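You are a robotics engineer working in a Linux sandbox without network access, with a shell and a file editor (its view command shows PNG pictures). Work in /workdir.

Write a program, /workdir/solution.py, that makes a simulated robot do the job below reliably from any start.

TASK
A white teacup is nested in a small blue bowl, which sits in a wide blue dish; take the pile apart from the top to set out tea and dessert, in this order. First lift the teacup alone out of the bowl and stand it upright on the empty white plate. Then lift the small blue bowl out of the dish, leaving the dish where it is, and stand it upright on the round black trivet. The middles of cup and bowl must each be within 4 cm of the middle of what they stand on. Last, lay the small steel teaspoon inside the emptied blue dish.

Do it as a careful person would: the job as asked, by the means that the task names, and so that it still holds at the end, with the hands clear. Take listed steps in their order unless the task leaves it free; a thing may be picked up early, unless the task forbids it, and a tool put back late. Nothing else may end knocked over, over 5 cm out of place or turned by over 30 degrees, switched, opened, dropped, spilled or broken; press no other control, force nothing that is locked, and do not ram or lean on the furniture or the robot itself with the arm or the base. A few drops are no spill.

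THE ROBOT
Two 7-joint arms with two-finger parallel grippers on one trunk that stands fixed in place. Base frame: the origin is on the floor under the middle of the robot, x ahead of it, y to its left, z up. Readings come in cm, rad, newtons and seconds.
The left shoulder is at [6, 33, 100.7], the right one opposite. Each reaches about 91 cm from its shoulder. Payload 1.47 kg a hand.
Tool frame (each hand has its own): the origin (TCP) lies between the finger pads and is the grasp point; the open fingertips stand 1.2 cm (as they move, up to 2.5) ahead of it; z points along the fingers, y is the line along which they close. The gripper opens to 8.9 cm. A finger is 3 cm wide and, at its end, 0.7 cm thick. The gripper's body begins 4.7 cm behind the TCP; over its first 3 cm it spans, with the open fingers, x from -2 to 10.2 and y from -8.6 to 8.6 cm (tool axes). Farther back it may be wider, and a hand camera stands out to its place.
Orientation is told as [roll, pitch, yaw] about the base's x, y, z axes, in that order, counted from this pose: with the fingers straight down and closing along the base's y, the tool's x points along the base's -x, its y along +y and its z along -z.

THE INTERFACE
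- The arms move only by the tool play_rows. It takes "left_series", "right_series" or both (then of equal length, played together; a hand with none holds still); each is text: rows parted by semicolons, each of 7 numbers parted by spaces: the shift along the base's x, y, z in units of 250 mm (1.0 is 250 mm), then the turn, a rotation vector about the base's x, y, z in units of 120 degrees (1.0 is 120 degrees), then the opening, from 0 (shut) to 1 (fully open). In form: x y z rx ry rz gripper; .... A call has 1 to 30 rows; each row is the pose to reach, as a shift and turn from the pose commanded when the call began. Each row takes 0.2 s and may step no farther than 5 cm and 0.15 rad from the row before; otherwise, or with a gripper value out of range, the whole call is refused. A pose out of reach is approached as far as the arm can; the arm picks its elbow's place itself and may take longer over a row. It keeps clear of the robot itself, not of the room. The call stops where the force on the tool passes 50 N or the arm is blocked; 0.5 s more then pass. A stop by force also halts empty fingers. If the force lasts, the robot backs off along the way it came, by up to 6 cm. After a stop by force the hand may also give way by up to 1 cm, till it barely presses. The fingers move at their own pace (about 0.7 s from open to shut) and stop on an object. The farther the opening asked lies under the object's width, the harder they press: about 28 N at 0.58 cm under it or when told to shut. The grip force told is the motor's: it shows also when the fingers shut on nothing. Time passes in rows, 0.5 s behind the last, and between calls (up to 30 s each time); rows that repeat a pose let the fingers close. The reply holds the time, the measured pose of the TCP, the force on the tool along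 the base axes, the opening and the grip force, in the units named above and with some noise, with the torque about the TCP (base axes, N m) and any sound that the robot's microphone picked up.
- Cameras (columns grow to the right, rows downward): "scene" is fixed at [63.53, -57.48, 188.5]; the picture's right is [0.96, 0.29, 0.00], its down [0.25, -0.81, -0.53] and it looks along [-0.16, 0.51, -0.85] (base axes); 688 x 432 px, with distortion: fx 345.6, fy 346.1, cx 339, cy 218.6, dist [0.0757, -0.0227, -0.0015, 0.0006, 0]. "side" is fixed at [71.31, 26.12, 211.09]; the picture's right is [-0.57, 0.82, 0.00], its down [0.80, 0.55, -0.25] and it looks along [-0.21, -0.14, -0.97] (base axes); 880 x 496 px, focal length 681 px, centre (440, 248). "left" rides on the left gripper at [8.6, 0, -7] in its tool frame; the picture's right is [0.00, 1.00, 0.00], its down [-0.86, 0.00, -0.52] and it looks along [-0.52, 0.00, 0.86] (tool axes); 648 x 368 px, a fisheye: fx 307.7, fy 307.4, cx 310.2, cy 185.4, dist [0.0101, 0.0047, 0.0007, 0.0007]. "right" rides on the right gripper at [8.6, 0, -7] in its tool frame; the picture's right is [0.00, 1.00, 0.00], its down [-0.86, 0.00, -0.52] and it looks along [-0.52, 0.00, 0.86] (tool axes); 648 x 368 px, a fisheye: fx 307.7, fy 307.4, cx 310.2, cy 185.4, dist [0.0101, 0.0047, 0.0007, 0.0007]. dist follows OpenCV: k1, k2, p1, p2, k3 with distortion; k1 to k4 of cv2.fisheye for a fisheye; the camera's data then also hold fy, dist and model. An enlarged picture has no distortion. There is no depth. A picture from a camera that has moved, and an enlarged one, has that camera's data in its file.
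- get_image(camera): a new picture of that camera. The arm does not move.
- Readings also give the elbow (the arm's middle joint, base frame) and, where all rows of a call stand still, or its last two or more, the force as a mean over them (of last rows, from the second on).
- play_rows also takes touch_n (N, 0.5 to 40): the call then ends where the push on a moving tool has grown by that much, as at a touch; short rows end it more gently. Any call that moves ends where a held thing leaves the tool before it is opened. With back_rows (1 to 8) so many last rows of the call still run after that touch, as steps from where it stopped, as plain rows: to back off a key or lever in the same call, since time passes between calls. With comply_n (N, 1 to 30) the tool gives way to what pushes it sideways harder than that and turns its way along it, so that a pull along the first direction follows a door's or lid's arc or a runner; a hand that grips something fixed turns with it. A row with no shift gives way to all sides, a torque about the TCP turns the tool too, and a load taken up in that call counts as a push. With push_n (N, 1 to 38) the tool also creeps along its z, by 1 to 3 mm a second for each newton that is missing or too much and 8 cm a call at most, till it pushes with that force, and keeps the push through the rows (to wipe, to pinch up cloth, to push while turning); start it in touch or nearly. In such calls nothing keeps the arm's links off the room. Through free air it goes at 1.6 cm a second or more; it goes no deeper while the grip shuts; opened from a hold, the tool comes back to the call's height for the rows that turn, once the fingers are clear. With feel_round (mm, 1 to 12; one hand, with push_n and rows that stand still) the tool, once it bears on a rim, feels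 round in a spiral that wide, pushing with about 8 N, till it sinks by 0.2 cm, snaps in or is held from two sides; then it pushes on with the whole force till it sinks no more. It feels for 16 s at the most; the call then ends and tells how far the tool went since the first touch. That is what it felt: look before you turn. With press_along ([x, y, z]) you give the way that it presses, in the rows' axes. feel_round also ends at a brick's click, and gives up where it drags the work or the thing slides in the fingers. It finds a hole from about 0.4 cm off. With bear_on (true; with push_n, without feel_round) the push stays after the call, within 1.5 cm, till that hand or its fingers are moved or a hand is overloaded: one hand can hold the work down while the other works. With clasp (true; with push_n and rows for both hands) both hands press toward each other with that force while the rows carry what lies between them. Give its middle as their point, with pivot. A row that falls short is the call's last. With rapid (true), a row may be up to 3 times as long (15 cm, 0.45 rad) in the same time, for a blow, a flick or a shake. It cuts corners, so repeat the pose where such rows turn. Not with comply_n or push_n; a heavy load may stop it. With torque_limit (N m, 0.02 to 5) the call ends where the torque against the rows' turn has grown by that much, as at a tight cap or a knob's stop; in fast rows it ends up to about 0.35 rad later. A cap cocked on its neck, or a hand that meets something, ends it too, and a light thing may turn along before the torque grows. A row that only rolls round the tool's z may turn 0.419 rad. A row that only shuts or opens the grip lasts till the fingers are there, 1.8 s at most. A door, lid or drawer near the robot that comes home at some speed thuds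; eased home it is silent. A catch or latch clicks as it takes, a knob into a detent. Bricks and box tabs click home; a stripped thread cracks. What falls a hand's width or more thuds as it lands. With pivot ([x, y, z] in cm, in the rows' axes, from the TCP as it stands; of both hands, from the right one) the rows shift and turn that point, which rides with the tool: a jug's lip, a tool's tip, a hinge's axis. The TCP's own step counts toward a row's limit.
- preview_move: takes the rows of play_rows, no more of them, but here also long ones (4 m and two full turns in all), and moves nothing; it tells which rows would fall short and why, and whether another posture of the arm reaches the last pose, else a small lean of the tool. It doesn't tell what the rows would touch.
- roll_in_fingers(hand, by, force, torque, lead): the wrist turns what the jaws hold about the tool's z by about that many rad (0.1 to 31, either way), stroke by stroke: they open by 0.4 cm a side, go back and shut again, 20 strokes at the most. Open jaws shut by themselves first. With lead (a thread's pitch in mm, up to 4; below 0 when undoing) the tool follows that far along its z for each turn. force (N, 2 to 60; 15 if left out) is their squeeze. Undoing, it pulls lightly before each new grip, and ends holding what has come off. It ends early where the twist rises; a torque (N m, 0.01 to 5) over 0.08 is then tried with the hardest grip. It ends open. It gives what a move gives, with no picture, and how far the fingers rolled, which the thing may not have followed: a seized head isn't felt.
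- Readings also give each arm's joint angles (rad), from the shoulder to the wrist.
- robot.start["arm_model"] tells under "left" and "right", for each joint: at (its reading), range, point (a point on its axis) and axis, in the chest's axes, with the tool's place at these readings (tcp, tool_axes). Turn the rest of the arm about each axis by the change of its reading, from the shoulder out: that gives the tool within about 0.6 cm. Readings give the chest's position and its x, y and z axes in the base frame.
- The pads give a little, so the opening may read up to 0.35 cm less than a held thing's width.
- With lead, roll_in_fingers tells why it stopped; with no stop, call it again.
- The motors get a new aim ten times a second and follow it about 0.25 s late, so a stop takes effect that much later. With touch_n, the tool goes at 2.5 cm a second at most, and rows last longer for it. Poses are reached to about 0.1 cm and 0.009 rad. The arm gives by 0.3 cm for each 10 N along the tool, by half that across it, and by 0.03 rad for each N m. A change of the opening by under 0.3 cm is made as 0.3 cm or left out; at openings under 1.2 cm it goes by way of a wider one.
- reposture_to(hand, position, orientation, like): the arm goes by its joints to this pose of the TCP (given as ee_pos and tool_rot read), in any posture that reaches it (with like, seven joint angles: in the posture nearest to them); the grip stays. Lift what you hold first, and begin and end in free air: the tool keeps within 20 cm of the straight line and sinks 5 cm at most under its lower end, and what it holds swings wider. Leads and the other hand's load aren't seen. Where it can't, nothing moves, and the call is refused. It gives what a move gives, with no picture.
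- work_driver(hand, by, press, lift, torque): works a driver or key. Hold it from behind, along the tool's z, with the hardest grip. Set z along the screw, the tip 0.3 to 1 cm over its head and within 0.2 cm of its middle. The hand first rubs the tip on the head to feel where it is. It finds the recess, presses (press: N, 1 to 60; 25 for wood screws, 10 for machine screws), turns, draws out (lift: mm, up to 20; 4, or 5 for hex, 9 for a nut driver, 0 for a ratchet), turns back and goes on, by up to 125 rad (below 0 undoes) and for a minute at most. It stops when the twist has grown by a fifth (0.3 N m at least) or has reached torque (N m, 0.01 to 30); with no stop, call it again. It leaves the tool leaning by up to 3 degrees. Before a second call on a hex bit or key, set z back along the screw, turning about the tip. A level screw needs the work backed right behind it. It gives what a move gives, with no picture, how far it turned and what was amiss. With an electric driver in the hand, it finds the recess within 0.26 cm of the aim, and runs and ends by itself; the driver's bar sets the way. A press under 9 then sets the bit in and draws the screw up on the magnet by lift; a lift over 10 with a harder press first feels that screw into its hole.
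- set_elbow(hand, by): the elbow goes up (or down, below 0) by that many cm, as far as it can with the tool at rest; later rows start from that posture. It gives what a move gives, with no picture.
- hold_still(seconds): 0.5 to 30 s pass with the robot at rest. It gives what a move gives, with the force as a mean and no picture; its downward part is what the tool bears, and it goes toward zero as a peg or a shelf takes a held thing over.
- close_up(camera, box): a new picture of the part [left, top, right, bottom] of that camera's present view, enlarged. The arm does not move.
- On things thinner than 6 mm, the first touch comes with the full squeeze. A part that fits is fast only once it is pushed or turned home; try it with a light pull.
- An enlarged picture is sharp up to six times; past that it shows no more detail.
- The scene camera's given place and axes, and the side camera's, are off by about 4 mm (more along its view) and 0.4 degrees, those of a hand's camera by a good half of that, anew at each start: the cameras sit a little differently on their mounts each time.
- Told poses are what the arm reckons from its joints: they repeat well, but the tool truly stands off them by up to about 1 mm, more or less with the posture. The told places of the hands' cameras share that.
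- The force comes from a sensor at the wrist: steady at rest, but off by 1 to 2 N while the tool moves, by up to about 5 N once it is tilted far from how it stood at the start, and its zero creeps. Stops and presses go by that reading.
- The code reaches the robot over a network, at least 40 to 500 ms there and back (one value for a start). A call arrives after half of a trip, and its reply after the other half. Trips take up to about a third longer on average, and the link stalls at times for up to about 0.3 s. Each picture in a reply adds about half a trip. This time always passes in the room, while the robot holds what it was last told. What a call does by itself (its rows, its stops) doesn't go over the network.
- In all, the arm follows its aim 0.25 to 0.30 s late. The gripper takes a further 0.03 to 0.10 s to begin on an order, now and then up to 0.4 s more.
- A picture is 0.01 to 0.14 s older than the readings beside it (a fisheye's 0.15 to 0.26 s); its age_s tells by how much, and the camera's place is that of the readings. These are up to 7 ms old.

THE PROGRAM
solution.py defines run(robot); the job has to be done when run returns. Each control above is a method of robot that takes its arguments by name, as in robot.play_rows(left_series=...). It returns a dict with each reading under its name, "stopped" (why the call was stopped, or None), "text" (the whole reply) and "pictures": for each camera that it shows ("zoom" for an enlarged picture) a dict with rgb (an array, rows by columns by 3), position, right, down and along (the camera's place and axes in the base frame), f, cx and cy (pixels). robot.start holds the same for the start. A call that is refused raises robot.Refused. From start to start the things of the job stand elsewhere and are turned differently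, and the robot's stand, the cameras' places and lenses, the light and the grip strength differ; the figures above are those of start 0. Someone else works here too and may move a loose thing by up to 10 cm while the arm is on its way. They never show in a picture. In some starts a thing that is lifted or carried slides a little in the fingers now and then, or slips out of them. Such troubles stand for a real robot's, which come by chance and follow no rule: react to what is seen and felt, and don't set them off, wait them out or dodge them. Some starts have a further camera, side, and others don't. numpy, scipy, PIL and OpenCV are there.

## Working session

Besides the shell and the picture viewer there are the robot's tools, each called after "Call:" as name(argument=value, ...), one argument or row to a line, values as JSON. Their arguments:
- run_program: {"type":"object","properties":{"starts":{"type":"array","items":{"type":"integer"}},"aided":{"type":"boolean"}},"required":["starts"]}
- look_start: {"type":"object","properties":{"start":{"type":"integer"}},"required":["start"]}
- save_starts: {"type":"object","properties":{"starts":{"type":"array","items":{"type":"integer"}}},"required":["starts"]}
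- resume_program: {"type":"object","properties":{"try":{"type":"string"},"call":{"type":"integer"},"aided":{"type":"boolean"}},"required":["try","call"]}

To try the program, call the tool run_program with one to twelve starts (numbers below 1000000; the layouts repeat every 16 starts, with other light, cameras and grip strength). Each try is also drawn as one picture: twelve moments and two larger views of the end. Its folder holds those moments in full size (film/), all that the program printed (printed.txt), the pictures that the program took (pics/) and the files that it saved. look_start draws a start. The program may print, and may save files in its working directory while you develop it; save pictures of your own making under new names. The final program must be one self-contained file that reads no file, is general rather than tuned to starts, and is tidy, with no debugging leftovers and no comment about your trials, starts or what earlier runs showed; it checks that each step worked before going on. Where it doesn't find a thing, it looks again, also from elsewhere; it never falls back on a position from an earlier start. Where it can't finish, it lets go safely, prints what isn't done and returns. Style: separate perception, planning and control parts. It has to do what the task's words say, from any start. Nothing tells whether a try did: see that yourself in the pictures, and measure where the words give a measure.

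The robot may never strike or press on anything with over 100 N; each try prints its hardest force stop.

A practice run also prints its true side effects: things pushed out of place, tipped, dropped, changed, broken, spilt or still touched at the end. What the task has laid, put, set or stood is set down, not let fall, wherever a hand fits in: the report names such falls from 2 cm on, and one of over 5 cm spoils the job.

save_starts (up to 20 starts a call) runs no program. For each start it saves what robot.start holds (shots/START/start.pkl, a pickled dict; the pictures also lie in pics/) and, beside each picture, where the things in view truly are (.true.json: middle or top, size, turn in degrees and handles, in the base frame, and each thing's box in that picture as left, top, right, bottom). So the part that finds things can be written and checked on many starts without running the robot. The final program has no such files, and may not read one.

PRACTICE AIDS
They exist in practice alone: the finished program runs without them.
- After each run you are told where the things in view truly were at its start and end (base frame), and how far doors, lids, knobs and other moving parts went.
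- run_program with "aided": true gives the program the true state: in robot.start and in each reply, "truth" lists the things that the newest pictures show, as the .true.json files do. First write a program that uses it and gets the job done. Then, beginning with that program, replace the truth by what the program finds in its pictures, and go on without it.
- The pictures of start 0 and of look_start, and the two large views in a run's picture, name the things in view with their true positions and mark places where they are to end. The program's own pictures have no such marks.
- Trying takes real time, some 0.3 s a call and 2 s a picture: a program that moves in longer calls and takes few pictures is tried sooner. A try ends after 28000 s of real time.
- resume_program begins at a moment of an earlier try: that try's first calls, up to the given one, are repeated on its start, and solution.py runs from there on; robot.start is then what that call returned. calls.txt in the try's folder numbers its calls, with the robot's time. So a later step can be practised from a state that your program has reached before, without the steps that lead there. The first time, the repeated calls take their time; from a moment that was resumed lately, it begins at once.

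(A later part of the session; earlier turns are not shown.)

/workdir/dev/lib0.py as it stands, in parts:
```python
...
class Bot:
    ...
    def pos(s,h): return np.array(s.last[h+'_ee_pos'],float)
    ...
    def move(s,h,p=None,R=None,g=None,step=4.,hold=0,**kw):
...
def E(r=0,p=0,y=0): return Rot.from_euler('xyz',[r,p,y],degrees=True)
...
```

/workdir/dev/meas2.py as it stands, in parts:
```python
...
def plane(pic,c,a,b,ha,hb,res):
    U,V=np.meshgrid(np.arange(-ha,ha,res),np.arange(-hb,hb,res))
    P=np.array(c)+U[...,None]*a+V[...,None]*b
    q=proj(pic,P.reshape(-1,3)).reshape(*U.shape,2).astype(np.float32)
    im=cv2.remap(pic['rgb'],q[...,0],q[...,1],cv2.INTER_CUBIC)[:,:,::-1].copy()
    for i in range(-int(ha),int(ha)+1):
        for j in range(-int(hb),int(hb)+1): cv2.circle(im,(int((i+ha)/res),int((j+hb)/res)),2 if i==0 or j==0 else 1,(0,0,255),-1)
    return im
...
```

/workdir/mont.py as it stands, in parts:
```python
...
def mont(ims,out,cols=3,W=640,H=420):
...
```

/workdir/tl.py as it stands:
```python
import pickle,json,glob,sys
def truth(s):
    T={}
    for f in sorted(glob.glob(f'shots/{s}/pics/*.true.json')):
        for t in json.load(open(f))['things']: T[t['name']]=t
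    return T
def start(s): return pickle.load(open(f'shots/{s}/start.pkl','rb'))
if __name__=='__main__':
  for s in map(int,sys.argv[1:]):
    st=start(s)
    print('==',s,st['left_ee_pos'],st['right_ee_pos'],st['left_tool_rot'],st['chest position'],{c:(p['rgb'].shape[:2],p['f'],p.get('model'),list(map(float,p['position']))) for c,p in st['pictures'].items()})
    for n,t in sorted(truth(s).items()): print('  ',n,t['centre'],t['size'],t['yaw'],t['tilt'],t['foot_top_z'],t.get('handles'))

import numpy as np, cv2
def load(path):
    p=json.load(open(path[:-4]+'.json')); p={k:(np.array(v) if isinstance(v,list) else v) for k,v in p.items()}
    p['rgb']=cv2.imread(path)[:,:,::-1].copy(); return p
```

View /workdir/pics/a.png

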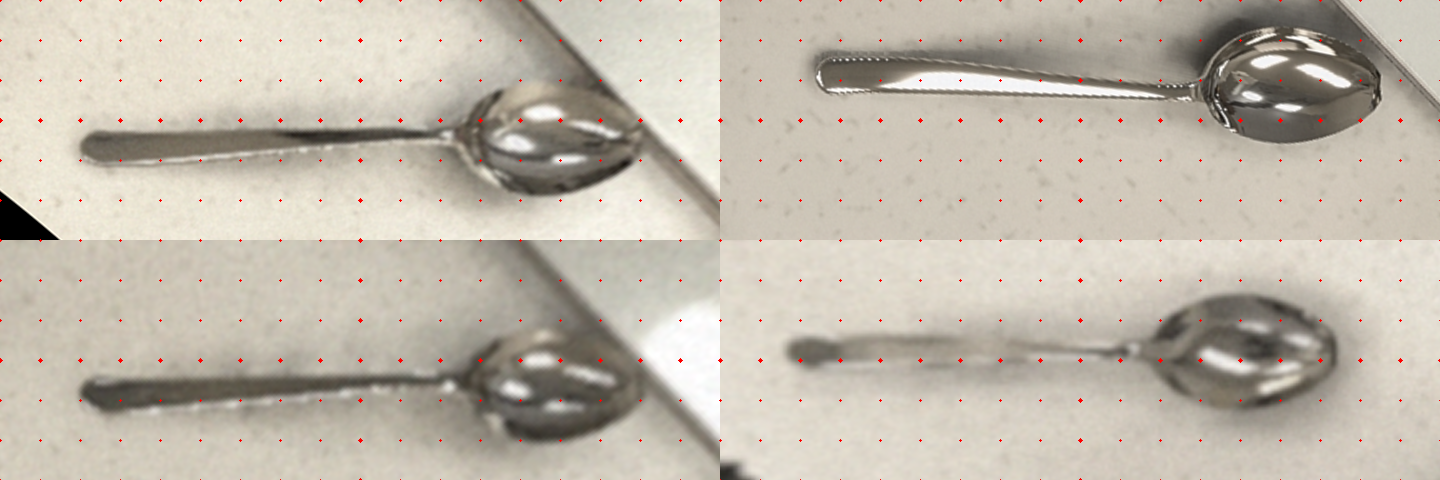

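```bash
cd /workdir; cat > dev/meas3.py <<'E'
import sys,os; sys.path[:0]=['/workdir','/workdir/dev']
from tl import *; from lib0 import proj; from mont import mont
S=sorted(map(int,os.listdir('shots')))
A=np.array([start(s)['pictures'][h]['rgb'] for s in S for h in('left','right')])
print(set((p['f'],p['cx'],p['cy']) for s in S for h,p in start(s)['pictures'].items() if h in('left','right')), set(start(s)['left_grip_width'] for s in S))
M=(A.max(-1)<70).mean(0)
ims=[cv2.cvtColor((M*255).astype(np.uint8),cv2.COLOR_GRAY2BGR)[210:,60:560]]+[(255*(A[i,210:,60:560,::-1]/255.)**.6).astype(np.uint8) for i in (0,1,5,8,13)]
mont(ims,'pics/a.png',2,1000,316)
E
python3 dev/meas3.py
```

```text
{(307.7, 310.2, 185.4)} {8.88, 8.87, 8.9, 8.89}
```

View /workdir/pics/a.png

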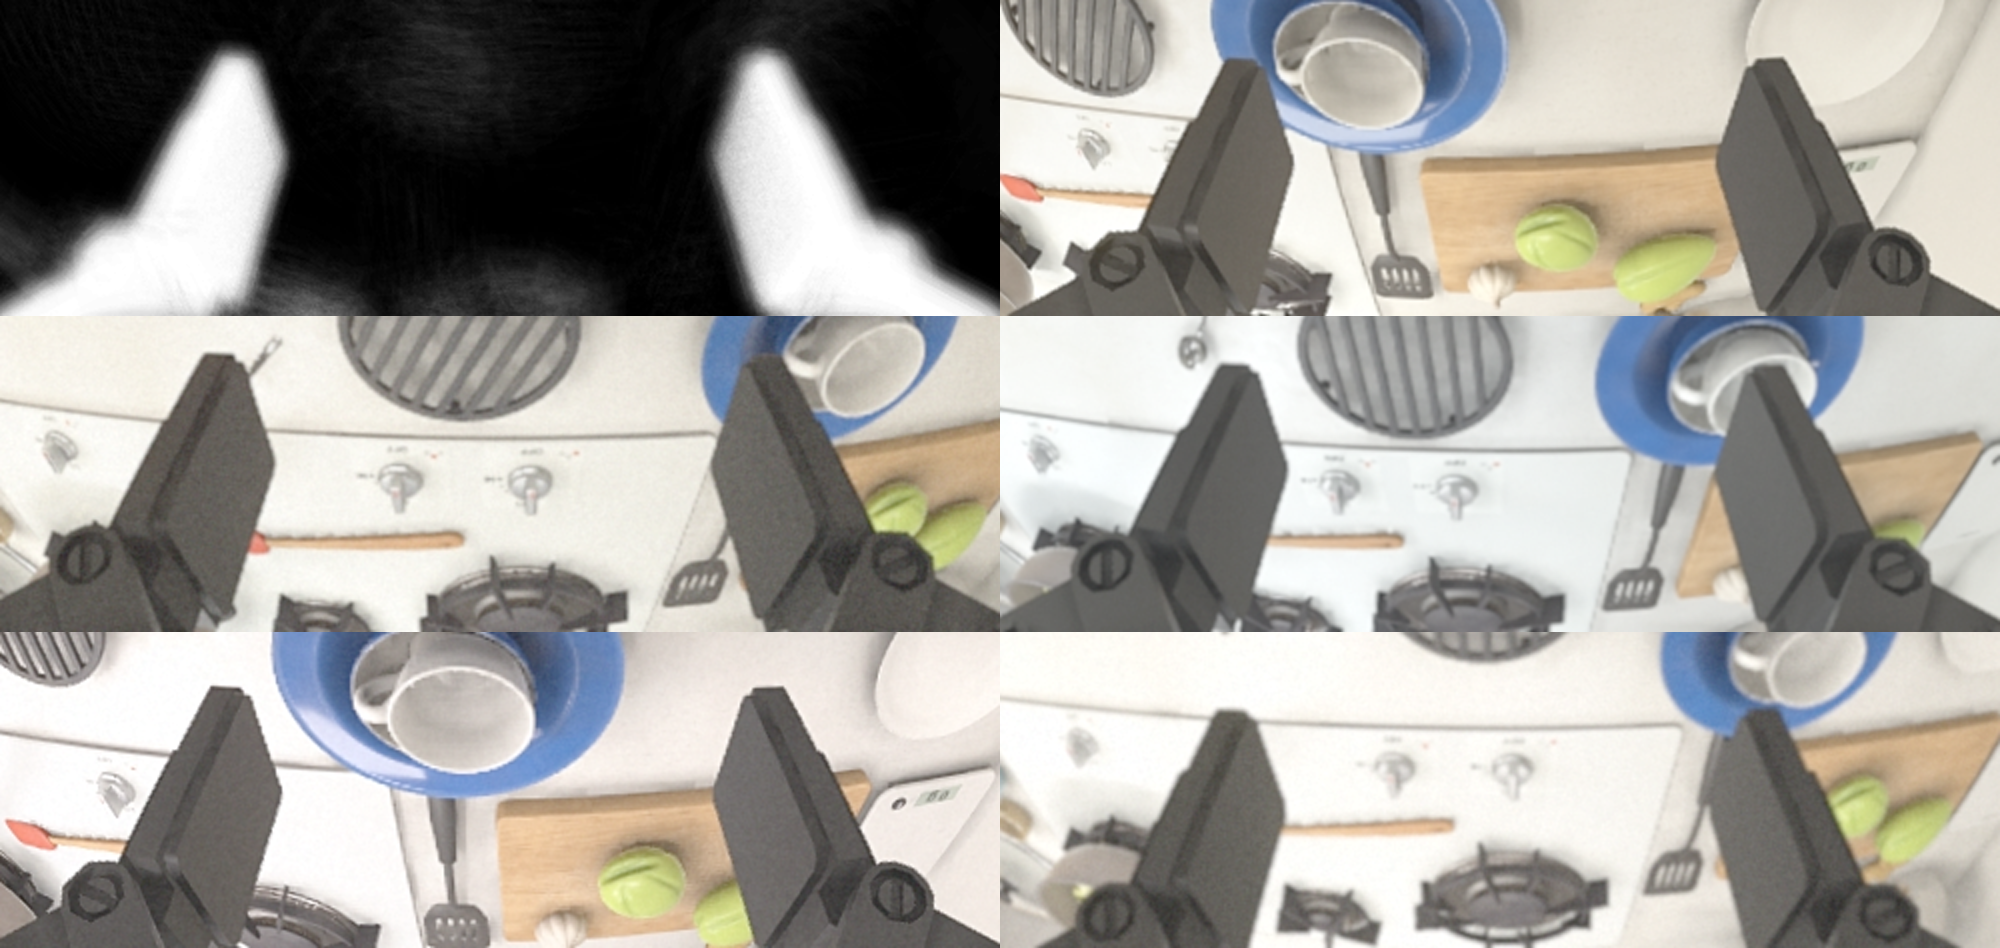

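```bash
cd /workdir; cat > dev/p0_head.py <<'E'
"""Take a pile of crockery apart to set out tea and dessert.

The teacup goes from the small bowl onto the plate, the small bowl from the
dish onto the trivet, and the teaspoon into the emptied dish.

Lengths are in cm and angles in rad, in the robot's base frame unless said otherwise.
"""
from dataclasses import dataclass, field, replace

import cv2
import numpy as np
from scipy.optimize import least_squares, minimize
from scipy.spatial.transform import Rotation

UP = np.array([0.0, 0.0, 1.0])


# =============================================================================
# The things and the gripper
# =============================================================================

@dataclass(frozen=True)
class Kind:
    """A round thing, told by its rim."""
    name: str
    radius: float       # of the line that the rim shows in a picture
    height: float       # of that line over the foot
    cue: str            # the picture quantity in which the line shows
    profile: str        # across the line: "fall" (outward), "step" (either way) or "ridge"


CUP = Kind("teacup", 4.18, 6.2, "light", "ridge")
BOWL = Kind("small bowl", 5.72, 5.2, "red", "fall")
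DISH = Kind("dish", 11.4, 4.3, "blue", "fall")
PLATE = Kind("plate", 9.92, 1.9, "light", "step")
TRIVET = Kind("trivet", 9.0, 1.5, "dark", "fall")

SPOON_HALF_LENGTH = 7.0
SPOON_NECK = 2.4            # from the spoon's middle to where its head begins
SPOON_HEAD_HALF_WIDTH = 1.42
SPOON_HEIGHT = 0.7          # of its outline over what it lies on

TOOL_DOWN = np.diag([-1.0, 1.0, -1.0])      # the tool's axes at zero roll, pitch and yaw
FINGERTIP = 2.5                             # ahead of the TCP, with the fingers nearly shut
FULL_OPENING = 8.9


def unit(vector):
    return vector / np.linalg.norm(vector, axis=-1, keepdims=True)


def heading(angle):
    """The level unit vector at this angle from the base's x."""
    return np.array([np.cos(angle), np.sin(angle), 0.0])


def bearing(vector):
    return float(np.arctan2(vector[1], vector[0]))


def wrap(angle):
    return (angle + np.pi) % (2 * np.pi) - np.pi


def apart(a, b):
    """The level distance between two points."""
    return float(np.hypot(a[0] - b[0], a[1] - b[1]))


def at_height(point, z):
    return np.array([point[0], point[1], z])


def tipping(normal):
    """The shortest rotation that takes the vertical to this normal."""
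    axis = np.cross(UP, normal)
    sine = np.linalg.norm(axis)
    return Rotation.from_rotvec(axis * np.arctan2(sine, normal[2]) / max(sine, 1e-9))


E
cat > dev/p1_perception.py <<'E'
# =============================================================================
# Perception
# =============================================================================

@dataclass(frozen=True)
class Rim:
    """A round thing as seen: the middle and the normal of its rim."""
    kind: Kind
    centre: np.ndarray
    normal: np.ndarray = field(default_factory=UP.copy)
    score: float = 0.0

    @property
    def tilt(self):
        return float(np.arccos(np.clip(self.normal[2], -1, 1)))

    @property
    def foot(self):
        return self.centre - self.kind.height * self.normal

    def spokes(self, count):
        """Unit vectors from the middle toward the rim, evenly spread."""
        angles = np.linspace(0, 2 * np.pi, count, endpoint=False)
        return tipping(self.normal).apply(np.stack([np.cos(angles), np.sin(angles), 0 * angles], 1))


@dataclass(frozen=True)
class Spoon:
    """The teaspoon as seen: its middle, and the bearing from its handle to its head."""
    centre: np.ndarray
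    angle: float
    score: float = 0.0


class View:
    """One picture with its camera. `hidden` lists convex bodies that stand in its way."""

    def __init__(self, picture, hidden=()):
        self.picture = picture
        self.position = np.asarray(picture["position"], float)
        self.axes = np.array([picture["right"], picture["down"], picture["along"]], float)
        rgb = np.asarray(picture["rgb"], np.float32)
        red, blue, light = (np.log(image + 12) for image in (rgb[..., 0], rgb[..., 2], rgb.mean(2)))
        self.images = {"light": light, "dark": -light, "red": red, "blue": blue - red,
                       "clear": self._clear_part(rgb, hidden)}

    def _clear_part(self, rgb, hidden):
        clear = np.ones(rgb.shape[:2], np.uint8)
        for corners in hidden:
            pixels = np.clip(self.project(corners), -3000, 3000).astype(np.int32)
            cv2.fillConvexPoly(clear, cv2.convexHull(pixels), 0)
        return cv2.erode(clear, np.ones((7, 7), np.uint8), borderValue=0).astype(np.float32)

    def project(self, points):
        picture = self.picture
        x, y, z = np.moveaxis((points - self.position) @ self.axes.T, -1, 0)
        off_axis = np.hypot(x, y) + 1e-9
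        angle = np.arctan2(off_axis, z)
        if picture.get("model") == "fisheye":
            bent = angle * np.polyval([*picture["dist"][::-1], 1], angle ** 2)
            u, v = x * bent / off_axis, y * bent / off_axis
        else:
            spread = np.tan(np.minimum(angle, 1.5))
            u, v = x * spread / off_axis, y * spread / off_axis
            if picture.get("dist") is not None:
                k1, k2, p1, p2, k3 = picture["dist"]
                r2 = np.minimum(spread ** 2, 2.5)
                gain = np.polyval([k3, k2, k1, 1], r2)
                u, v = (u * gain + 2 * p1 * u * v + p2 * (r2 + 2 * u * u),
                        v * gain + 2 * p2 * u * v + p1 * (r2 + 2 * v * v))
        return np.stack([picture["cx"] + picture["f"] * u,
                         picture["cy"] + picture.get("fy", picture["f"]) * v], -1)

    def sample(self, points, cue):
        """A cue's values at a two-dimensional array of points, and which of them are in view."""
        pixels = np.clip(self.project(points), -9, 9999).astype(np.float32)
        values = cv2.remap(self.images[cue], pixels, None, cv2.INTER_LINEAR, borderMode=cv2.BORDER_REPLICATE)
        return values, cv2.remap(self.images["clear"], pixels, None, cv2.INTER_NEAREST) > 0

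    def pixel_size(self, point):
        return np.linalg.norm(point - self.position) / self.picture["f"]

    def box_around(self, point, radius):
        """The part of the picture that shows a ball round the point, or None if that is out of view."""
        rows, columns = self.images["light"].shape
        u, v = self.project(point)
        if not (0 < u < columns and 0 < v < rows):
            return None
        half = 1.2 * radius / self.pixel_size(point)
        return [int(max(u - half, 0)), int(max(v - half, 0)), int(min(u + half, columns)), int(min(v + half, rows))]


def plane_grid(centre, half_sizes, cell, normal=UP):
    """Points on a plane; on a level one the rows run along x and the columns along y."""
    first, second = tipping(normal).as_matrix().T[:2]
    along, across = (cell * np.arange(-(half // cell), half // cell + 1) for half in half_sizes)
    return centre + along[:, None, None] * first + across[None, :, None] * second


def edge_field(view, grid, cue, faint):
    """Edges on a plane: their strength (0 to 1; a half at a slope of `faint`), direction, and what is in view."""
    values, seen = view.sample(grid, cue)
    slope_x, slope_y = np.gradient(cv2.GaussianBlur(values, (0, 0), 0.8))
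    power = slope_x ** 2 + slope_y ** 2
    return seen * power / (power + faint ** 2), np.arctan2(slope_y, slope_x), seen


def outline_kernel(points, weights):
    """Spread weights at points (in cells from the middle) over a correlation kernel."""
    half = int(np.abs(points).max()) + 2
    kernel = np.zeros((2 * half + 1, 2 * half + 1), np.float32)
    low = np.floor(points).astype(int)
    for corner in ((0, 0), (0, 1), (1, 0), (1, 1)):
        share = np.prod(1 - np.abs(low + corner - points), axis=1)
        np.add.at(kernel, tuple((low + corner + half).T), share * weights / len(points))
    return kernel


def correlate(image, points, weights):
    return cv2.filter2D(image.astype(np.float32), -1, outline_kernel(points, weights),
                        borderType=cv2.BORDER_CONSTANT)


def edge_waves(strength, direction, orders):
    return {(wave, order): (strength * wave(order * direction)).astype(np.float32)
            for order in orders for wave in (np.cos, np.sin)}


def outline_match(waves, points, directions):
    """For each cell, how well the edges agree with an outline laid there (1 at best)."""
    return 2 * sum(correlate(image, points, wave(order * directions))
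                   for (wave, order), image in waves.items()) / len(waves)


def peaks(scores, count, spacing):
    """The indices of the highest cells that are this many cells apart."""
    scores = scores.copy()
    for _ in range(count):
        row, column = np.unravel_index(np.argmax(scores), scores.shape)
        yield row, column
        cv2.circle(scores, (int(column), int(row)), int(spacing), -1.0, -1)


def rim_candidates(view, kind, centre, half_sizes, normal=UP, count=2):
    """The best places for a rim on the plane through `centre`, at most `half_sizes` from it."""
    cell = kind.radius / 26
    margin = kind.radius + 3 * cell
    grid = plane_grid(centre, np.add(half_sizes, margin), cell, normal)
    strength, direction, seen = edge_field(view, grid, kind.cue, 0.04 if kind.profile == "fall" else 0.008)
    angles = np.linspace(0, 2 * np.pi, 180, endpoint=False)
    circle = kind.radius / cell * np.stack([np.cos(angles), np.sin(angles)], 1)
    waves = edge_waves(strength, direction, (1, 2, 4) if kind.profile == "fall" else (2, 4))
    scores = outline_match(waves, circle, angles + np.pi) / np.maximum(correlate(seen, circle, 1.0), 0.7)
    inner = (slice(int(margin / cell), -int(margin / cell)),) * 2
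    scores, grid = scores[inner], grid[inner]
    return [Rim(kind, grid[index], normal, float(scores[index])) for index in peaks(scores, count, 5)]


def rim_edges(view, rim, width):
    """Look across the rim, `width` to either side. Gives the points where it shows, and the share that is in view."""
    kind, spokes = rim.kind, rim.spokes(120)
    blur = max(0.06, 0.7 * view.pixel_size(rim.centre))
    flank = max(0.3, 2 * blur) if kind.profile == "ridge" else 1.5 * blur
    step = blur / 3
    shift, reach = round(flank / step), int(max(width, 2 * blur) / step)
    radii = kind.radius + step * np.arange(-reach - shift, reach + shift + 1)
    values, seen = view.sample(rim.centre + radii[None, :, None] * spokes[:, None], kind.cue)
    values = cv2.GaussianBlur(values, (0, 0), sigmaX=2, sigmaY=0.6)
    inside, on, outside = values[:, :-2 * shift], values[:, shift:-shift], values[:, 2 * shift:]
    if kind.profile == "ridge":
        response, least = on - (inside + outside) / 2 - 0.4 * np.abs(inside - outside), 0.012
    elif kind.profile == "step":
        response, least = np.maximum(inside - outside, 0.6 * (outside - inside)), 0.012
    else:
        response, least = inside - outside, 0.1
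    best, seen = response.argmax(1), seen.all(1)
    shows = seen & (response.max(1) > least) & (best > 0) & (best < 2 * reach)
    return (rim.centre + radii[best + shift, None] * spokes)[shows], seen.mean()


def rim_misses(view, rim, points):
    """How far outside the rim the lines of sight through these points cross its plane."""
    rays = points - view.position
    crossings = view.position + rays * ((rim.centre - view.position) @ rim.normal / (rays @ rim.normal))[:, None]
    return np.linalg.norm(crossings - rim.centre, axis=1) - rim.kind.radius


def fit_rim(views, rim, freedom):
    """Fit a rim to its edges: x and y (freedom 2), also z (3), also its tilt (5).

    The result's score is the share of the rim in view on which an edge lies.
    """
    def moved(start, change):
        change = np.pad(change, (0, 5 - freedom))
        normal = unit(tipping(start.normal).apply([change[3], change[4], start.kind.radius]))
        return replace(start, centre=start.centre + change[:3], normal=normal)

    def misses(change, start, edges):
        trial = moved(start, change)
        return np.concatenate([rim_misses(view, trial, points) / tolerance
                               for view, points, tolerance in zip(views, edges, tolerances)] + [0.1 * change])

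    tolerances = [max(0.022 * rim.kind.radius, 0.8 * view.pixel_size(rim.centre)) for view in views]
    for width in (0.7, 0.5, 0.35):
        edges = [rim_edges(view, rim, width)[0] for view in views]
        if sum(map(len, edges)) < 25:
            return replace(rim, score=0.0)
        rim = moved(rim, least_squares(misses, np.zeros(freedom), args=(rim, edges), loss="cauchy", max_nfev=20).x)
    hits = in_view = 0.0
    for view, tolerance in zip(views, tolerances):
        points, share = rim_edges(view, rim, 4 * tolerance)
        hits += np.sum(np.abs(rim_misses(view, rim, points)) < tolerance) / 120
        in_view += max(share, 0.6)
    return replace(rim, score=hits / in_view)


def ring_median(view, rim, cue, low, high):
    """A cue's median over a band round the rim's middle, between two multiples of its radius."""
    radii = rim.kind.radius * np.linspace(low, high, 8)
    values, seen = view.sample(rim.centre + radii[None, :, None] * rim.spokes(60)[:, None], cue)
    return float(np.median(values[seen])) if seen.any() else np.nan


E
cat > dev/p1b_spoon.py <<'E'
def spoon_outline(angle):
    """Points and edge directions of the spoon's parts about its middle: the handle, the head, and beyond the handle."""
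    along = np.linspace(-SPOON_HALF_LENGTH + 0.3, SPOON_NECK - 0.2, 60)
    half_width = np.interp(along, [-SPOON_HALF_LENGTH, -4.0, SPOON_NECK], [0.44, 0.42, 0.18])
    handle = np.concatenate([along + 1j * half_width, along - 1j * half_width])
    turn = np.linspace(-2.8, 2.8, 80)
    half_length = (SPOON_HALF_LENGTH - SPOON_NECK) / 2
    head = SPOON_NECK + half_length * (1 + np.cos(turn)) + 1j * SPOON_HEAD_HALF_WIDTH * np.sin(turn)
    head_directions = np.arctan2(half_length * np.sin(turn), SPOON_HEAD_HALF_WIDTH * np.cos(turn))
    past = -SPOON_HALF_LENGTH - np.linspace(0.8, 3.0, 15)
    beyond = np.concatenate([past + 0.4j, past - 0.4j])
    parts = []
    for points, directions in ((handle, np.pi / 2), (head, head_directions), (beyond, np.pi / 2)):
        points = points * np.exp(1j * angle)
        parts.append((np.stack([points.real, points.imag], 1), directions + np.full(len(points), angle)))
    return parts


def spoon_score(handle, head, beyond):
    """Both handle and head have to show, and the handle must not be part of a longer line."""
    return np.sqrt(np.maximum(handle - 0.6 * np.maximum(beyond, 0), 0) * np.maximum(head, 0))


def spoon_candidates(view, centre, half_sizes, count=3):
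    """The best places for the spoon on the level plane through `centre`."""
    cell, margin = 0.22, SPOON_HALF_LENGTH
    grid = plane_grid(centre, np.add(half_sizes, margin), cell)
    strength, direction, _ = edge_field(view, grid, "red", 0.035)
    waves = edge_waves(strength, direction, (2,))
    angles = np.linspace(0, 2 * np.pi, 72, endpoint=False)
    scores = np.array([spoon_score(*(outline_match(waves, points / cell, directions)
                                     for points, directions in spoon_outline(angle))) for angle in angles])
    best, turned = scores.max(0), scores.argmax(0)
    return [Spoon(grid[index], angles[turned[index]], float(best[index])) for index in peaks(best, count, 3 / cell)]


def fit_spoon(view, spoon):
    """Shift and turn the spoon's outline on its plane till it lies best on the edges."""
    cell, half = max(0.1, 0.7 * view.pixel_size(spoon.centre)), SPOON_HALF_LENGTH + 5
    grid = plane_grid(spoon.centre, (half, half), cell)
    strength, direction, _ = edge_field(view, grid, "red", 0.03)
    waves = cv2.GaussianBlur(np.dstack(list(edge_waves(strength, direction, (2,)).values())), (0, 0), 0.1 / cell)

    def score(change):
        parts = []
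        for points, directions in spoon_outline(spoon.angle + change[2] / SPOON_HALF_LENGTH):
            cells = ((points + change[:2]) / cell + len(grid) // 2)[None, :, ::-1].astype(np.float32)
            cosine, sine = cv2.remap(waves, cells, None, cv2.INTER_LINEAR)[0].T
            parts.append(np.mean(cosine * np.cos(2 * directions) + sine * np.sin(2 * directions)))
        return float(spoon_score(*parts))

    change = minimize(lambda trial: -score(trial), np.zeros(3), method="Nelder-Mead",
                      options={"initial_simplex": 0.25 * np.eye(4, 3, -1), "xatol": 0.02, "fatol": 1e-3}).x
    return Spoon(spoon.centre + [change[0], change[1], 0], spoon.angle + change[2] / SPOON_HALF_LENGTH, score(change))


E
cat > dev/t1.py <<'E'
import sys,os,time; sys.path[:0]=['/workdir','/workdir/dev']
from tl import *
exec(''.join(open('/workdir/dev/'+f).read() for f in['p0_head.py','p1_perception.py','p1b_spoon.py']))
S=sorted(map(int,os.listdir('shots')))
cam=sys.argv[1]
R={}
t0=time.time()
for s in S:
    st=start(s);T=truth(s);v=View(st['pictures'][cam])
    for kind,n in[(DISH,'serving dish'),(PLATE,'side plate'),(TRIVET,'trivet')]:
        cs=rim_candidates(v,kind,np.array([60,0,90+kind.height]),(24,75),count=6)
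        fs=[fit_rim([v],c,2) for c in cs]
        good=[(c.score,f.score,apart(f.centre,T[n]['centre'])) for c,f in zip(cs,fs) if apart(f.centre,T[n]['centre'])<3]
        bad=[(c.score,f.score) for c,f in zip(cs,fs) if apart(f.centre,T[n]['centre'])>=3]
        g=max(good,default=(0,0,0));b=max(bad,default=(0,0))
        R.setdefault(n,[]).append((s,*g,*b))
    cs=spoon_candidates(v,np.array([60,0,90.7]),(24,75),5); fs=[fit_spoon(v,c) for c in cs]; n='teaspoon'
    ok=lambda f:apart(f.centre,T[n]['centre'])<3 and abs(wrap(f.angle-np.radians(T[n]['yaw'])))<.2
    g=max([(c.score,f.score,apart(f.centre,T[n]['centre'])) for c,f in zip(cs,fs) if ok(f)],default=(0,0,0)); b=max([(c.score,f.score,*(f.centre-T['serving dish']['centre'])[:2]) for c,f in zip(cs,fs) if apart(f.centre,T[n]['centre'])>5],default=(0,0,0,0))
    R.setdefault(n,[]).append((s,*g,*b))
np.set_printoptions(precision=2,suppress=True,linewidth=200)
for n,r in R.items():
    r=np.array(r); print(n,'min',r.min(0)[1:],'med',np.median(r,0)[1:],'max',r.max(0)[1:]); print(r[np.argsort(r[:,1]-r[:,4])[:4 if n!='teaspoon' else 10]])
print(time.time()-t0)
E
(python3 dev/t1.py scene > /tmp/a.txt &  python3 dev/t1.py side > /tmp/b.txt; wait); cat /tmp/a.txt /tmp/b.txt
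```

```text
serving dish min [0.85 0.52 0.05 0.   0.  ] med [0.97 1.   0.73 0.   0.  ] max [0.98 1.   1.87 0.35 0.22]
[[ 1.    0.85  0.52  0.59  0.35  0.22]
 [ 3.    0.92  0.98  1.27  0.34  0.2 ]
 [64.    0.92  0.94  0.46  0.24  0.15]
 [54.    0.96  0.89  0.25  0.28  0.17]]
side plate min [0.76 0.53 0.1  0.8  0.  ] med [0.92 0.97 0.88 0.92 0.28] max [0.96 1.   2.35 0.97 0.53]
[[79.    0.76  0.91  0.1   0.94  0.47]
 [19.    0.79  0.81  1.04  0.92  0.23]
 [22.    0.82  0.69  0.36  0.94  0.52]
 [ 3.    0.86  0.99  1.41  0.97  0.24]]
trivet min [0.8  0.55 0.03 0.34 0.13] med [0.94 0.96 0.72 0.43 0.3 ] max [0.96 1.   1.9  0.93 0.68]
[[ 1.    0.89  0.7   0.58  0.93  0.68]
 [ 3.    0.92  0.98  1.14  0.86  0.29]
 [46.    0.83  0.57  1.81  0.62  0.42]
 [29.    0.84  0.55  0.77  0.61  0.42]]
teaspoon min [  0.     0.     0.     0.51   0.42 -27.08 -55.89] med [ 0.63  0.66  0.53  0.65  0.62 19.81 -1.49] max [ 0.85  0.84  2.78  0.74  0.75 29.64 61.43]
[[  8.     0.     0.     0.     0.73   0.52  20.45  -1.45]
 [ 29.     0.     0.     0.     0.71   0.6   19.49  -1.12]
 [ 43.     0.     0.     0.     0.7    0.65  19.83   0.87]
 [ 79.     0.     0.     0.     0.7    0.49  20.4   -1.23]
 [ 54.     0.     0.     0.     0.69   0.65  20.41  -1.31]
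 [ 22.     0.     0.     0.     0.69   0.61  20.36  -0.79]
 [  2.     0.     0.     0.     0.69   0.66  -0.15 -32.7 ]
 [ 40.     0.     0.     0.     0.68   0.48  19.83  -1.03]
 [ 12.     0.     0.     0.     0.68   0.68  -3.   -25.46]
 [ 48.     0.     0.     0.     0.68   0.67  -0.56 -33.3 ]]
283.54391503334045
serving dish min [0.8  0.71 0.03 0.   0.  ] med [0.98 1.   0.48 0.   0.  ] max [0.98 1.   1.11 0.37 0.24]
[[18.    0.93  0.98  0.36  0.37  0.21]
 [16.    0.8   0.82  0.33  0.2   0.17]
 [54.    0.8   0.83  0.72  0.2   0.16]
 [71.    0.96  1.    0.9   0.29  0.17]]
side plate min [0.75 0.92 0.07 0.73 0.  ] med [0.92 1.   0.49 0.89 0.3 ] max [0.96 1.   1.14 0.95 0.54]
[[51.    0.75  0.97  0.68  0.95  0.27]
 [58.    0.8   0.99  0.7   0.94  0.47]
 [19.    0.86  1.    0.54  0.94  0.28]
 [ 2.    0.88  1.    0.65  0.94  0.34]]
trivet min [0.79 0.85 0.1  0.43 0.19] med [0.94 1.   0.45 0.47 0.3 ] max [0.97 1.   1.18 0.83 0.42]
[[18.    0.94  1.    0.39  0.83  0.42]
 [71.    0.94  0.95  1.06  0.68  0.38]
 [36.    0.79  0.85  0.15  0.44  0.19]
 [16.    0.86  0.95  0.47  0.51  0.28]]
teaspoon min [  0.     0.     0.     0.59   0.41  -7.54 -65.02] med [ 0.66  0.67  0.44  0.67  0.58 20.01 -1.61] max [ 0.86  0.85  1.57  0.76  0.72 31.99 -0.  ]
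[[ 40.     0.     0.     0.     0.73   0.62  20.51  -0.83]
 [ 75.     0.     0.     0.     0.71   0.53  20.21  -1.29]
 [ 71.     0.     0.     0.     0.7    0.63  23.17 -52.4 ]
 [ 65.     0.     0.     0.     0.68   0.56  -4.04 -22.69]
 [  0.     0.     0.     0.     0.67   0.58  29.26  -1.35]
 [  6.     0.     0.     0.     0.65   0.56  28.48  -1.99]
 [ 50.     0.     0.     0.     0.63   0.63   0.34 -24.83]
 [ 18.     0.     0.     0.     0.63   0.56   0.9  -29.58]
 [ 23.     0.     0.     0.     0.62   0.58  19.08 -18.03]
 [ 51.     0.     0.     0.     0.61   0.47   2.32 -24.09]]
283.5143723487854
```

```bash
cd /workdir; cat > dev/p1b_spoon.py <<'E'
def spoon_outline(angle, grown=0.0):
    """Points about the spoon's middle, with their edge directions: of its handle, and of its head."""
    along = np.linspace(-SPOON_HALF_LENGTH + 0.3, SPOON_NECK - 0.2 - grown, 60)
    half_width = np.interp(along, [-SPOON_HALF_LENGTH, -4.0, SPOON_NECK], [0.44, 0.42, 0.18]) + grown
    handle = np.concatenate([along + 1j * half_width, along - 1j * half_width])
    turn = np.linspace(-2.7, 2.7, 80)
    long, short = (SPOON_HALF_LENGTH - SPOON_NECK) / 2 + grown, SPOON_HEAD_HALF_WIDTH + grown
    head = (SPOON_HALF_LENGTH + SPOON_NECK) / 2 + long * np.cos(turn) + 1j * short * np.sin(turn)
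    return (turned_part(handle, np.pi / 2, angle),
            turned_part(head, np.arctan2(long * np.sin(turn), short * np.cos(turn)), angle))


def spoon_overrun(angle):
    """Where the edges of the handle and of the head would go on if they belonged to a longer thing."""
    past = SPOON_HALF_LENGTH + np.linspace(0.8, 3.0, 15)
    return (turned_part(np.concatenate([-past + 0.4j, -past - 0.4j]), np.pi / 2, angle),
            turned_part(np.concatenate([past - 0.8 + 1.2j, past - 0.8 - 1.2j]), np.pi / 2, angle))


def turned_part(points, directions, angle):
    points = points * np.exp(1j * angle)
    return np.stack([points.real, points.imag], 1), directions + np.full(len(points), angle)


def spoon_score(match, clutter, angle):
    """Handle and head both have to show, to end where a spoon's do, and to have few edges round them."""
    handle, head = (np.maximum(match(*part) - 0.6 * np.maximum(match(*overrun), 0) - 0.6 * clutter(around[0]), 0)
                    for part, overrun, around in zip(spoon_outline(angle), spoon_overrun(angle), spoon_outline(angle, 1.2)))
    return np.sqrt(handle * head)


def spoon_candidates(view, centre, half_sizes, count=3):
    """The best places for the spoon on the level plane through `centre`."""
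    cell = 0.22
    grid = plane_grid(centre, np.add(half_sizes, SPOON_HALF_LENGTH), cell)
    strength, direction, _ = edge_field(view, grid, "red", 0.035)
    waves, strong = edge_waves(strength, direction, (2,)), strength ** 3
    angles = np.linspace(0, 2 * np.pi, 72, endpoint=False)
    scores = np.array([spoon_score(lambda points, directions: outline_match(waves, points / cell, directions),
                                   lambda points: correlate(strong, points / cell, 1.0), angle) for angle in angles])
    best, turned = scores.max(0), scores.argmax(0)
    return [Spoon(grid[index], angles[turned[index]], float(best[index])) for index in peaks(best, count, 3 / cell)]


def fit_spoon(view, spoon):
    """Shift and turn the spoon's outline on its plane till it lies best on the edges."""
    cell, half = max(0.12, 0.7 * view.pixel_size(spoon.centre)), SPOON_HALF_LENGTH + 5
    grid = plane_grid(spoon.centre, (half, half), cell)
    strength, direction, _ = edge_field(view, grid, "red", 0.03)
    layers = np.dstack([*edge_waves(strength, direction, (2,)).values(), strength ** 3]).astype(np.float32)

    def score(change):
        def read(points):
            cells = ((points + change[:2]) / cell + len(grid) // 2)[None, :, ::-1].astype(np.float32)
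            return cv2.remap(layers, cells, None, cv2.INTER_LINEAR)[0].T

        def match(points, directions):
            cosine, sine, _ = read(points)
            return np.mean(cosine * np.cos(2 * directions) + sine * np.sin(2 * directions))

        return float(spoon_score(match, lambda points: read(points)[2].mean(),
                                 spoon.angle + change[2] / SPOON_HALF_LENGTH))

    change = minimize(lambda trial: -score(trial), np.zeros(3), method="Nelder-Mead",
                      options={"initial_simplex": 0.25 * np.eye(4, 3, -1), "xatol": 0.02, "fatol": 1e-3}).x
    return Spoon(spoon.centre + [change[0], change[1], 0], spoon.angle + change[2] / SPOON_HALF_LENGTH, score(change))


def spoon_looks(view, spoon):
    """Of the spoon's head: how much lighter it is than its surroundings, and how mottled."""
    def light(growths):
        points = np.array([spoon_outline(spoon.angle, grown)[1][0] for grown in growths])
        return view.sample(spoon.centre + np.pad(points, ((0, 0), (0, 0), (0, 1))), "light")[0]

    head, around = light((-0.3, -0.5, -0.7, -0.9, -1.2)), light((1.2, 1.6))
    return float(np.percentile(head, 75) - np.median(around)), float(head.std())


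E
cat > dev/t2.py <<'E'
import sys,os,time; sys.path[:0]=['/workdir','/workdir/dev']
from tl import *
cv2.setNumThreads(1)
exec(''.join(open('/workdir/dev/'+f).read() for f in['p0_head.py','p1_perception.py','p1b_spoon.py']))
S=sorted(map(int,os.listdir('shots')))
cam=sys.argv[1]
R=[];B=[]
t0=time.time()
for s in S:
    st=start(s);T=truth(s);v=View(st['pictures'][cam])
    cs=spoon_candidates(v,np.array([60,0,90.7]),(20,70),5); fs=[fit_spoon(v,c) for c in cs]; n='teaspoon'
    ok=lambda f:apart(f.centre,T[n]['centre'])<3 and abs(wrap(f.angle-np.radians(T[n]['yaw'])))<.2
    g=max([(c.score,f.score,*spoon_looks(v,f),apart(f.centre,T[n]['centre'])) for c,f in zip(cs,fs) if ok(f)],default=(0,)*5); b=max([(c.score,f.score,*spoon_looks(v,f),*(f.centre-T['serving dish']['centre'])[:2]) for c,f in zip(cs,fs) if apart(f.centre,T[n]['centre'])>5],default=(0,)*6)
    R.append((s,*g,*b))
np.set_printoptions(precision=2,suppress=True,linewidth=200)
r=np.array(R); print('min',r.min(0)[1:],'\nmed',np.median(r,0)[1:],'\nmax',r.max(0)[1:]); print(r[np.argsort(r[:,2]-r[:,7])[:12]])
print(time.time()-t0)
E
export OMP_NUM_THREADS=1 OPENBLAS_NUM_THREADS=1; (python3 dev/t2.py scene > /tmp/a.txt &  python3 dev/t2.py side > /tmp/b.txt; wait); cat /tmp/a.txt /tmp/b.txt
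```

```text
min [  0.     0.    -0.62   0.     0.     0.39   0.    -1.41   0.02 -29.24 -57.5 ] 
med [ 0.59  0.65 -0.48  0.23  0.7   0.5   0.5  -0.64  0.18 19.99 -1.44] 
max [ 0.84  0.86  0.33  0.32  2.79  0.6   0.61  0.52  0.39 31.01 56.76]
[[  6.     0.     0.     0.     0.     0.     0.6    0.61  -0.41   0.23  29.7  -34.8 ]
 [ 22.     0.     0.     0.     0.     0.     0.59   0.56  -0.38   0.25  30.27 -36.04]
 [ 38.     0.     0.     0.     0.     0.     0.53   0.49  -0.54   0.25  31.01 -35.56]
 [  2.     0.     0.     0.     0.     0.     0.51   0.47   0.52   0.07 -21.28  56.76]
 [ 30.     0.     0.     0.     0.     0.     0.56   0.43  -0.69   0.29  20.33  -1.4 ]
 [ 54.     0.42   0.43  -0.31   0.24   0.49   0.55   0.56  -0.05   0.25 -11.04  -7.16]
 [ 69.     0.44   0.45  -0.21   0.23   1.6    0.54   0.51  -0.61   0.2   21.17  -0.32]
 [ 51.     0.47   0.49  -0.53   0.25   0.83   0.54   0.52   0.51   0.08 -11.13 -11.29]
 [  5.     0.46   0.5   -0.32   0.25   0.67   0.5    0.5   -0.65   0.21  20.68  -0.49]
 [ 66.     0.53   0.57  -0.49   0.21   1.47   0.54   0.57  -0.69   0.31  19.67  -1.62]
 [ 35.     0.54   0.57  -0.57   0.23   1.65   0.55   0.56  -0.69   0.3   19.97  -2.74]
 [ 79.     0.45   0.47  -0.5    0.22   0.56   0.47   0.46  -1.41   0.22 -23.34  28.96]]
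338.2526807785034
min [  0.37   0.46  -0.69   0.22   0.08   0.42   0.    -1.21   0.04 -26.86 -65.01] 
med [ 0.63  0.68 -0.46  0.3   0.49  0.49  0.46 -0.67  0.22 20.3  -1.35] 
max [ 0.82  0.86 -0.17  0.44  1.58  0.6   0.63  0.32  0.45 30.94 58.86]
[[ 22.     0.57   0.54  -0.43   0.35   0.28   0.54   0.63  -0.69   0.25  20.31  -1.69]
 [  6.     0.37   0.49  -0.33   0.29   0.65   0.52   0.54  -0.78   0.3   29.06 -63.84]
 [ 23.     0.43   0.46  -0.36   0.34   0.69   0.43   0.51   0.06   0.18  19.24   6.81]
 [ 19.     0.51   0.58  -0.52   0.34   0.48   0.55   0.6   -0.67   0.28  19.95  -1.29]
 [  0.     0.5    0.58  -0.46   0.29   1.04   0.56   0.6   -0.82   0.26  28.65 -61.42]
 [ 70.     0.54   0.52  -0.37   0.29   0.99   0.49   0.53  -0.67   0.21  20.82  -1.08]
 [ 55.     0.5    0.5   -0.43   0.25   0.23   0.49   0.5   -0.64   0.23  19.56  -0.35]
 [ 40.     0.44   0.49  -0.56   0.31   0.56   0.45   0.45   0.07   0.05 -11.19  -1.03]
 [ 32.     0.63   0.66  -0.32   0.25   0.48   0.44   0.62  -0.78   0.26  30.94 -65.01]
 [ 65.     0.52   0.54  -0.51   0.25   1.12   0.43   0.5   -0.71   0.23  19.86   0.02]
 [ 59.     0.61   0.55  -0.44   0.3    0.91   0.51   0.5   -0.65   0.24  19.33  -0.57]
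 [ 38.     0.62   0.65  -0.41   0.27   0.46   0.56   0.59  -0.62   0.23  20.38  -0.8 ]]
339.99705934524536
```

```bash
cd /workdir; f(){ sed -e 's/ elb \[[^]]*\]//; s/stop None \[\]//; s/the force on the tool changed.*got/TOUCH/' $1 | cut -c1-200; }; f runs/004_start3/log.txt | sed -n 8,36p; for s in 0 1 2 3 4 5 7 8 9 10 14; do echo $s $(grep "TRUE teacup" runs/004_start$s/log.txt | sed 's/.*tilt//' | tr '\n' ' ') '|' $(grep "TRUE rice" runs/004_start$s/log.txt | sed 's/.*tilt \([0-9]*\).*/\1/' | tr '\n' ' ') '|' $(grep "TRUE teasp" runs/004_start$s/log.txt | sed 's/.*tilt \([0-9]*\).*/\1/' | tr '\n' ' '); done
```

```text
left t 6.3 [54.78, 16.17, 98.88] F [-0.6, 0.7, 0.2] w 2.6 0.1 
left t 8.0 [54.77, 16.17, 98.87] F [-0.6, 0.8, 0.2] w 0.6 19.9 
left t 10.3 [54.78, 16.16, 104.44] F [-0.5, 0.4, -1.3] w 0.6 19.5 
     TRUE teacup [59.0, 14.9, 100.6] yaw -90.0 tilt 1 [97.4, 103.9]
left t 13.9 [48.52, 44.73, 104.39] F [-0.6, 0.6, -1.4] w 0.6 19.5 
     TRUE teacup [52.7, 43.5, 100.6] yaw -90.0 tilt 1 [97.4, 103.8]
left t 15.8 [48.57, 44.73, 99.38] F [-0.4, 0.5, -1.2] w 0.6 19.5 
     TRUE teacup [52.8, 43.5, 95.6] yaw -90.0 tilt 1 [92.4, 98.8]
left t 18.2 [48.58, 44.64, 97.58] F [-0.6, 0.5, -1.6] w 0.6 19.4 stop stopped in row 8 (left hand): TOUCH []
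     TRUE teacup [52.7, 43.4, 93.8] yaw -90.0 tilt 1 [90.6, 97.0]
left t 19.6 [48.59, 44.65, 97.61] F [-0.6, 0.5, 0.0] w 2.48 0.1 
     TRUE teacup [52.7, 43.4, 93.7] yaw -91.0 tilt 0 [90.6, 96.8]
left t 21.5 [48.53, 44.7, 109.34] F [-0.5, 0.6, 0.1] w 2.48 0.1 
left t 23.2 [34.98, 34.97, 115.03] F [-0.4, 0.8, 0.2] w 2.48 0.0 
right t 26.5 [50.68, 14.96, 106.06] F [-0.2, 0.1, -0.5] w 2.6 0.1 
right t 27.6 [52.16, 14.86, 100.26] F [-0.3, -0.1, 0.0] w 2.6 0.1 
right t 29.9 [53.21, 14.87, 96.31] F [0.1, -0.2, -0.6] w 2.6 0.1 
right t 31.6 [53.23, 14.87, 96.37] F [0.0, 0.3, -0.3] w 1.04 20.2 
     TRUE rice bowl [59.1, 14.9, 93.3] yaw -91.0 tilt 0 [90.6, 96.0]
right t 34.0 [53.16, 14.92, 101.91] F [-0.2, 0.2, -1.9] w 1.04 19.9 
     TRUE rice bowl [59.0, 14.9, 98.8] yaw -91.0 tilt 1 [96.0, 101.5]
right t 37.3 [55.31, -10.51, 101.83] F [-0.1, 0.0, -1.8] w 1.04 19.8 
     TRUE rice bowl [61.2, -10.5, 98.7] yaw -91.0 tilt 1 [95.9, 101.5]
right t 38.8 [55.32, -10.51, 99.4] F [-0.1, 0.3, -1.5] w 1.04 19.9 
     TRUE rice bowl [61.2, -10.5, 96.3] yaw -91.0 tilt 1 [93.5, 99.0]
right t 41.1 [55.34, -10.51, 97.59] F [0.1, 0.0, -1.7] w 1.04 20.3 stop stopped in row 8 (right hand): TOUCH []
     TRUE rice bowl [61.2, -10.5, 94.5] yaw -91.0 tilt 0 [91.8, 97.2]
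right t 42.5 [55.35, -10.49, 97.61] F [0.1, -0.1, -0.4] w 2.48 0.1 
right t 44.0 [53.78, -10.49, 103.45] F [-0.2, 0.0, -0.5] w 2.48 0.1 
0 1 [91.9, 98.3] 1 [91.9, 98.4] 1 [97.5, 104.0] 1 [97.4, 103.9] 1 [92.4, 98.9] 1 [90.5, 97.0] 0 [90.6, 96.8] | 0 0 0 0 0 0 0 | 0 1 1 1 1 2
1 1 [91.9, 98.3] 1 [91.9, 98.4] 1 [97.4, 103.8] 1 [97.3, 103.7] 1 [92.4, 98.7] 1 [90.6, 97.0] 0 [90.6, 96.8] | 0 0 0 0 0 0 | 0 1 1 1 1 1 21
2 1 [91.9, 98.3] 2 [91.8, 98.4] 1 [97.2, 103.7] 2 [96.0, 102.6] 2 [91.0, 97.6] 1 [90.6, 97.0] 0 [90.6, 96.8] | 0 0 3 4 4 3 0 | 0 0 2 3 3 9
3 1 [91.9, 98.3] 1 [97.4, 103.9] 1 [97.4, 103.8] 1 [92.4, 98.8] 1 [90.6, 97.0] 0 [90.6, 96.8] | 0 0 1 1 1 0 | 0 0 0 0 1 27
4 1 [91.9, 98.3] 1 [91.8, 98.4] 2 [97.4, 103.9] 0 [96.9, 103.2] 0 [91.6, 97.8] 0 [90.6, 96.8] | 0 0 1 5 5 4 0 | 0 1 1 4 4 4 4
5 1 [91.9, 98.3] 2 [91.8, 98.4] 2 [97.5, 104.1] 2 [97.3, 103.9] 2 [92.4, 98.9] 2 [90.5, 97.1] 0 [90.6, 96.8] | 0 0 0 0 0 0 | 0 4 4 4 4 4
7 1 [91.9, 98.3] 1 [91.9, 98.4] 1 [97.5, 103.9] 1 [97.5, 103.9] 1 [92.4, 98.9] 1 [90.5, 97.0] 0 [90.6, 96.8] | 0 3 5 5 2 0 | 0 0 8 7 4 3
8 1 [91.9, 98.3] 1 [91.9, 98.4] 1 [97.4, 103.9] 2 [97.3, 103.9] 2 [92.3, 98.9] 2 [90.5, 97.1] 0 [90.6, 96.8] | 0 0 0 0 0 0 0 | 0 1 1 1 1 2 4
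9 1 [91.9, 98.3] 2 [91.8, 98.4] 1 [97.4, 103.9] 0 [97.0, 103.3] 0 [92.0, 98.3] 0 [90.6, 96.9] | 0 0 0 0 0 0 | 0 0 5
10 1 [91.9, 98.3] 1 [97.4, 103.8] 1 [97.2, 103.6] 1 [92.4, 98.8] 1 [90.6, 97.0] 0 [90.6, 96.8] | 0 0 0 0 0 0 0 | 0 1 1 0 0 3 6 8
14 1 [91.9, 98.3] 1 [91.8, 98.4] 1 [97.3, 103.8] 2 [96.9, 103.6] 2 [91.9, 98.6] 2 [90.4, 97.1] 0 [90.6, 96.8] | 0 0 1 1 1 1 1 0 | 0 1 13
```

```bash
cd /workdir; cat dev/lib0.py | sed "s/^        print(h,'->'.*/        pass/" > solution.py; cat >> solution.py <<'E'
def hd(a): return np.array([np.cos(np.radians(a)),np.sin(np.radians(a)),0])
def run(robot):
    b=Bot(robot); T={}
    def upd(o):
        for t in o['truth']: T[t['name']]=t
        return o
    def mv(*a,**k): return upd(b.move(*a,**k))
    C=lambda n:np.array(T[n]['centre'])
    S=lambda n:(T[n]['centre'],T[n]['yaw'],T[n]['tilt'])
    upd(robot.start)
    mv('right',[35,-35,118],E(0,0,-90))
    def trial(h,n,d,cam,lean,depth,op,rad,back=True):
        c=C(n); 
        if n=='teacup': c=c-1.3*hd(T[n]['yaw']); c[2]+=3.1
        else: c[2]+=2.6
        R=Rot.from_rotvec(hd(d-90)*np.radians(lean))*E(0,0,cam+180); up=R.apply([0,0,1])
        g=c-rad*hd(d)+up*(2.5-depth)
        mv(h,g+up*(depth+1.5),R,op); o=mv(h,g,R,step=.5,touch_n=3); short=(b.pos(h)-g)@up
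        a=S(n); o2=mv(h,g=0,hold=1); a2=S(n); p=b.pos(h)
        o3=mv(h,p+[0,0,1.5],step=.5)
        print(n,(d,lean,depth,op),'touch' if o['stopped'] else '-','short %.2f'%short,'pre',a,'shut',a2,'F',o2[h+'_contact_force'],'w',o3[h+'_grip_width'],'up',S(n),'bowl',S('rice bowl') if n=='teacup' else '')
        if back:
            mv(h,p,step=.3,touch_n=2); mv(h,g=op,hold=1); mv(h,g+up*(depth+1.5),step=1)
    mv('left',C('teacup')+[-4,-3,10],E(0,0,130))
    trial('left','teacup',42,-48,10,2.4,2.0,4.1)
    trial('left','teacup',42,-48,12,2.8,2.0,4.1)
    trial('left','teacup',42,-48,14,3.2,2.0,4.1)
    trial('left','teacup',42,-48,16,3.6,2.0,4.1,False)
    mv('left',b.pos('left')+[0,0,5]); mv('left',b.pos('left')+[0,35,0]); mv('left',b.pos('left')+[0,0,-9],step=.4,touch_n=2); mv('left',g=2.4); mv('left',b.pos('left')+[0,0,12])
    mv('right',C('rice bowl')+[-6,0,12],E(0,0,-70))
    trial('right','rice bowl',20,110,17,2.4,2.4,5.6)
    trial('right','rice bowl',20,110,20,2.8,2.4,5.6)
    trial('right','rice bowl',20,110,23,3.2,2.4,5.6)
E
```

```text
(no output)
```

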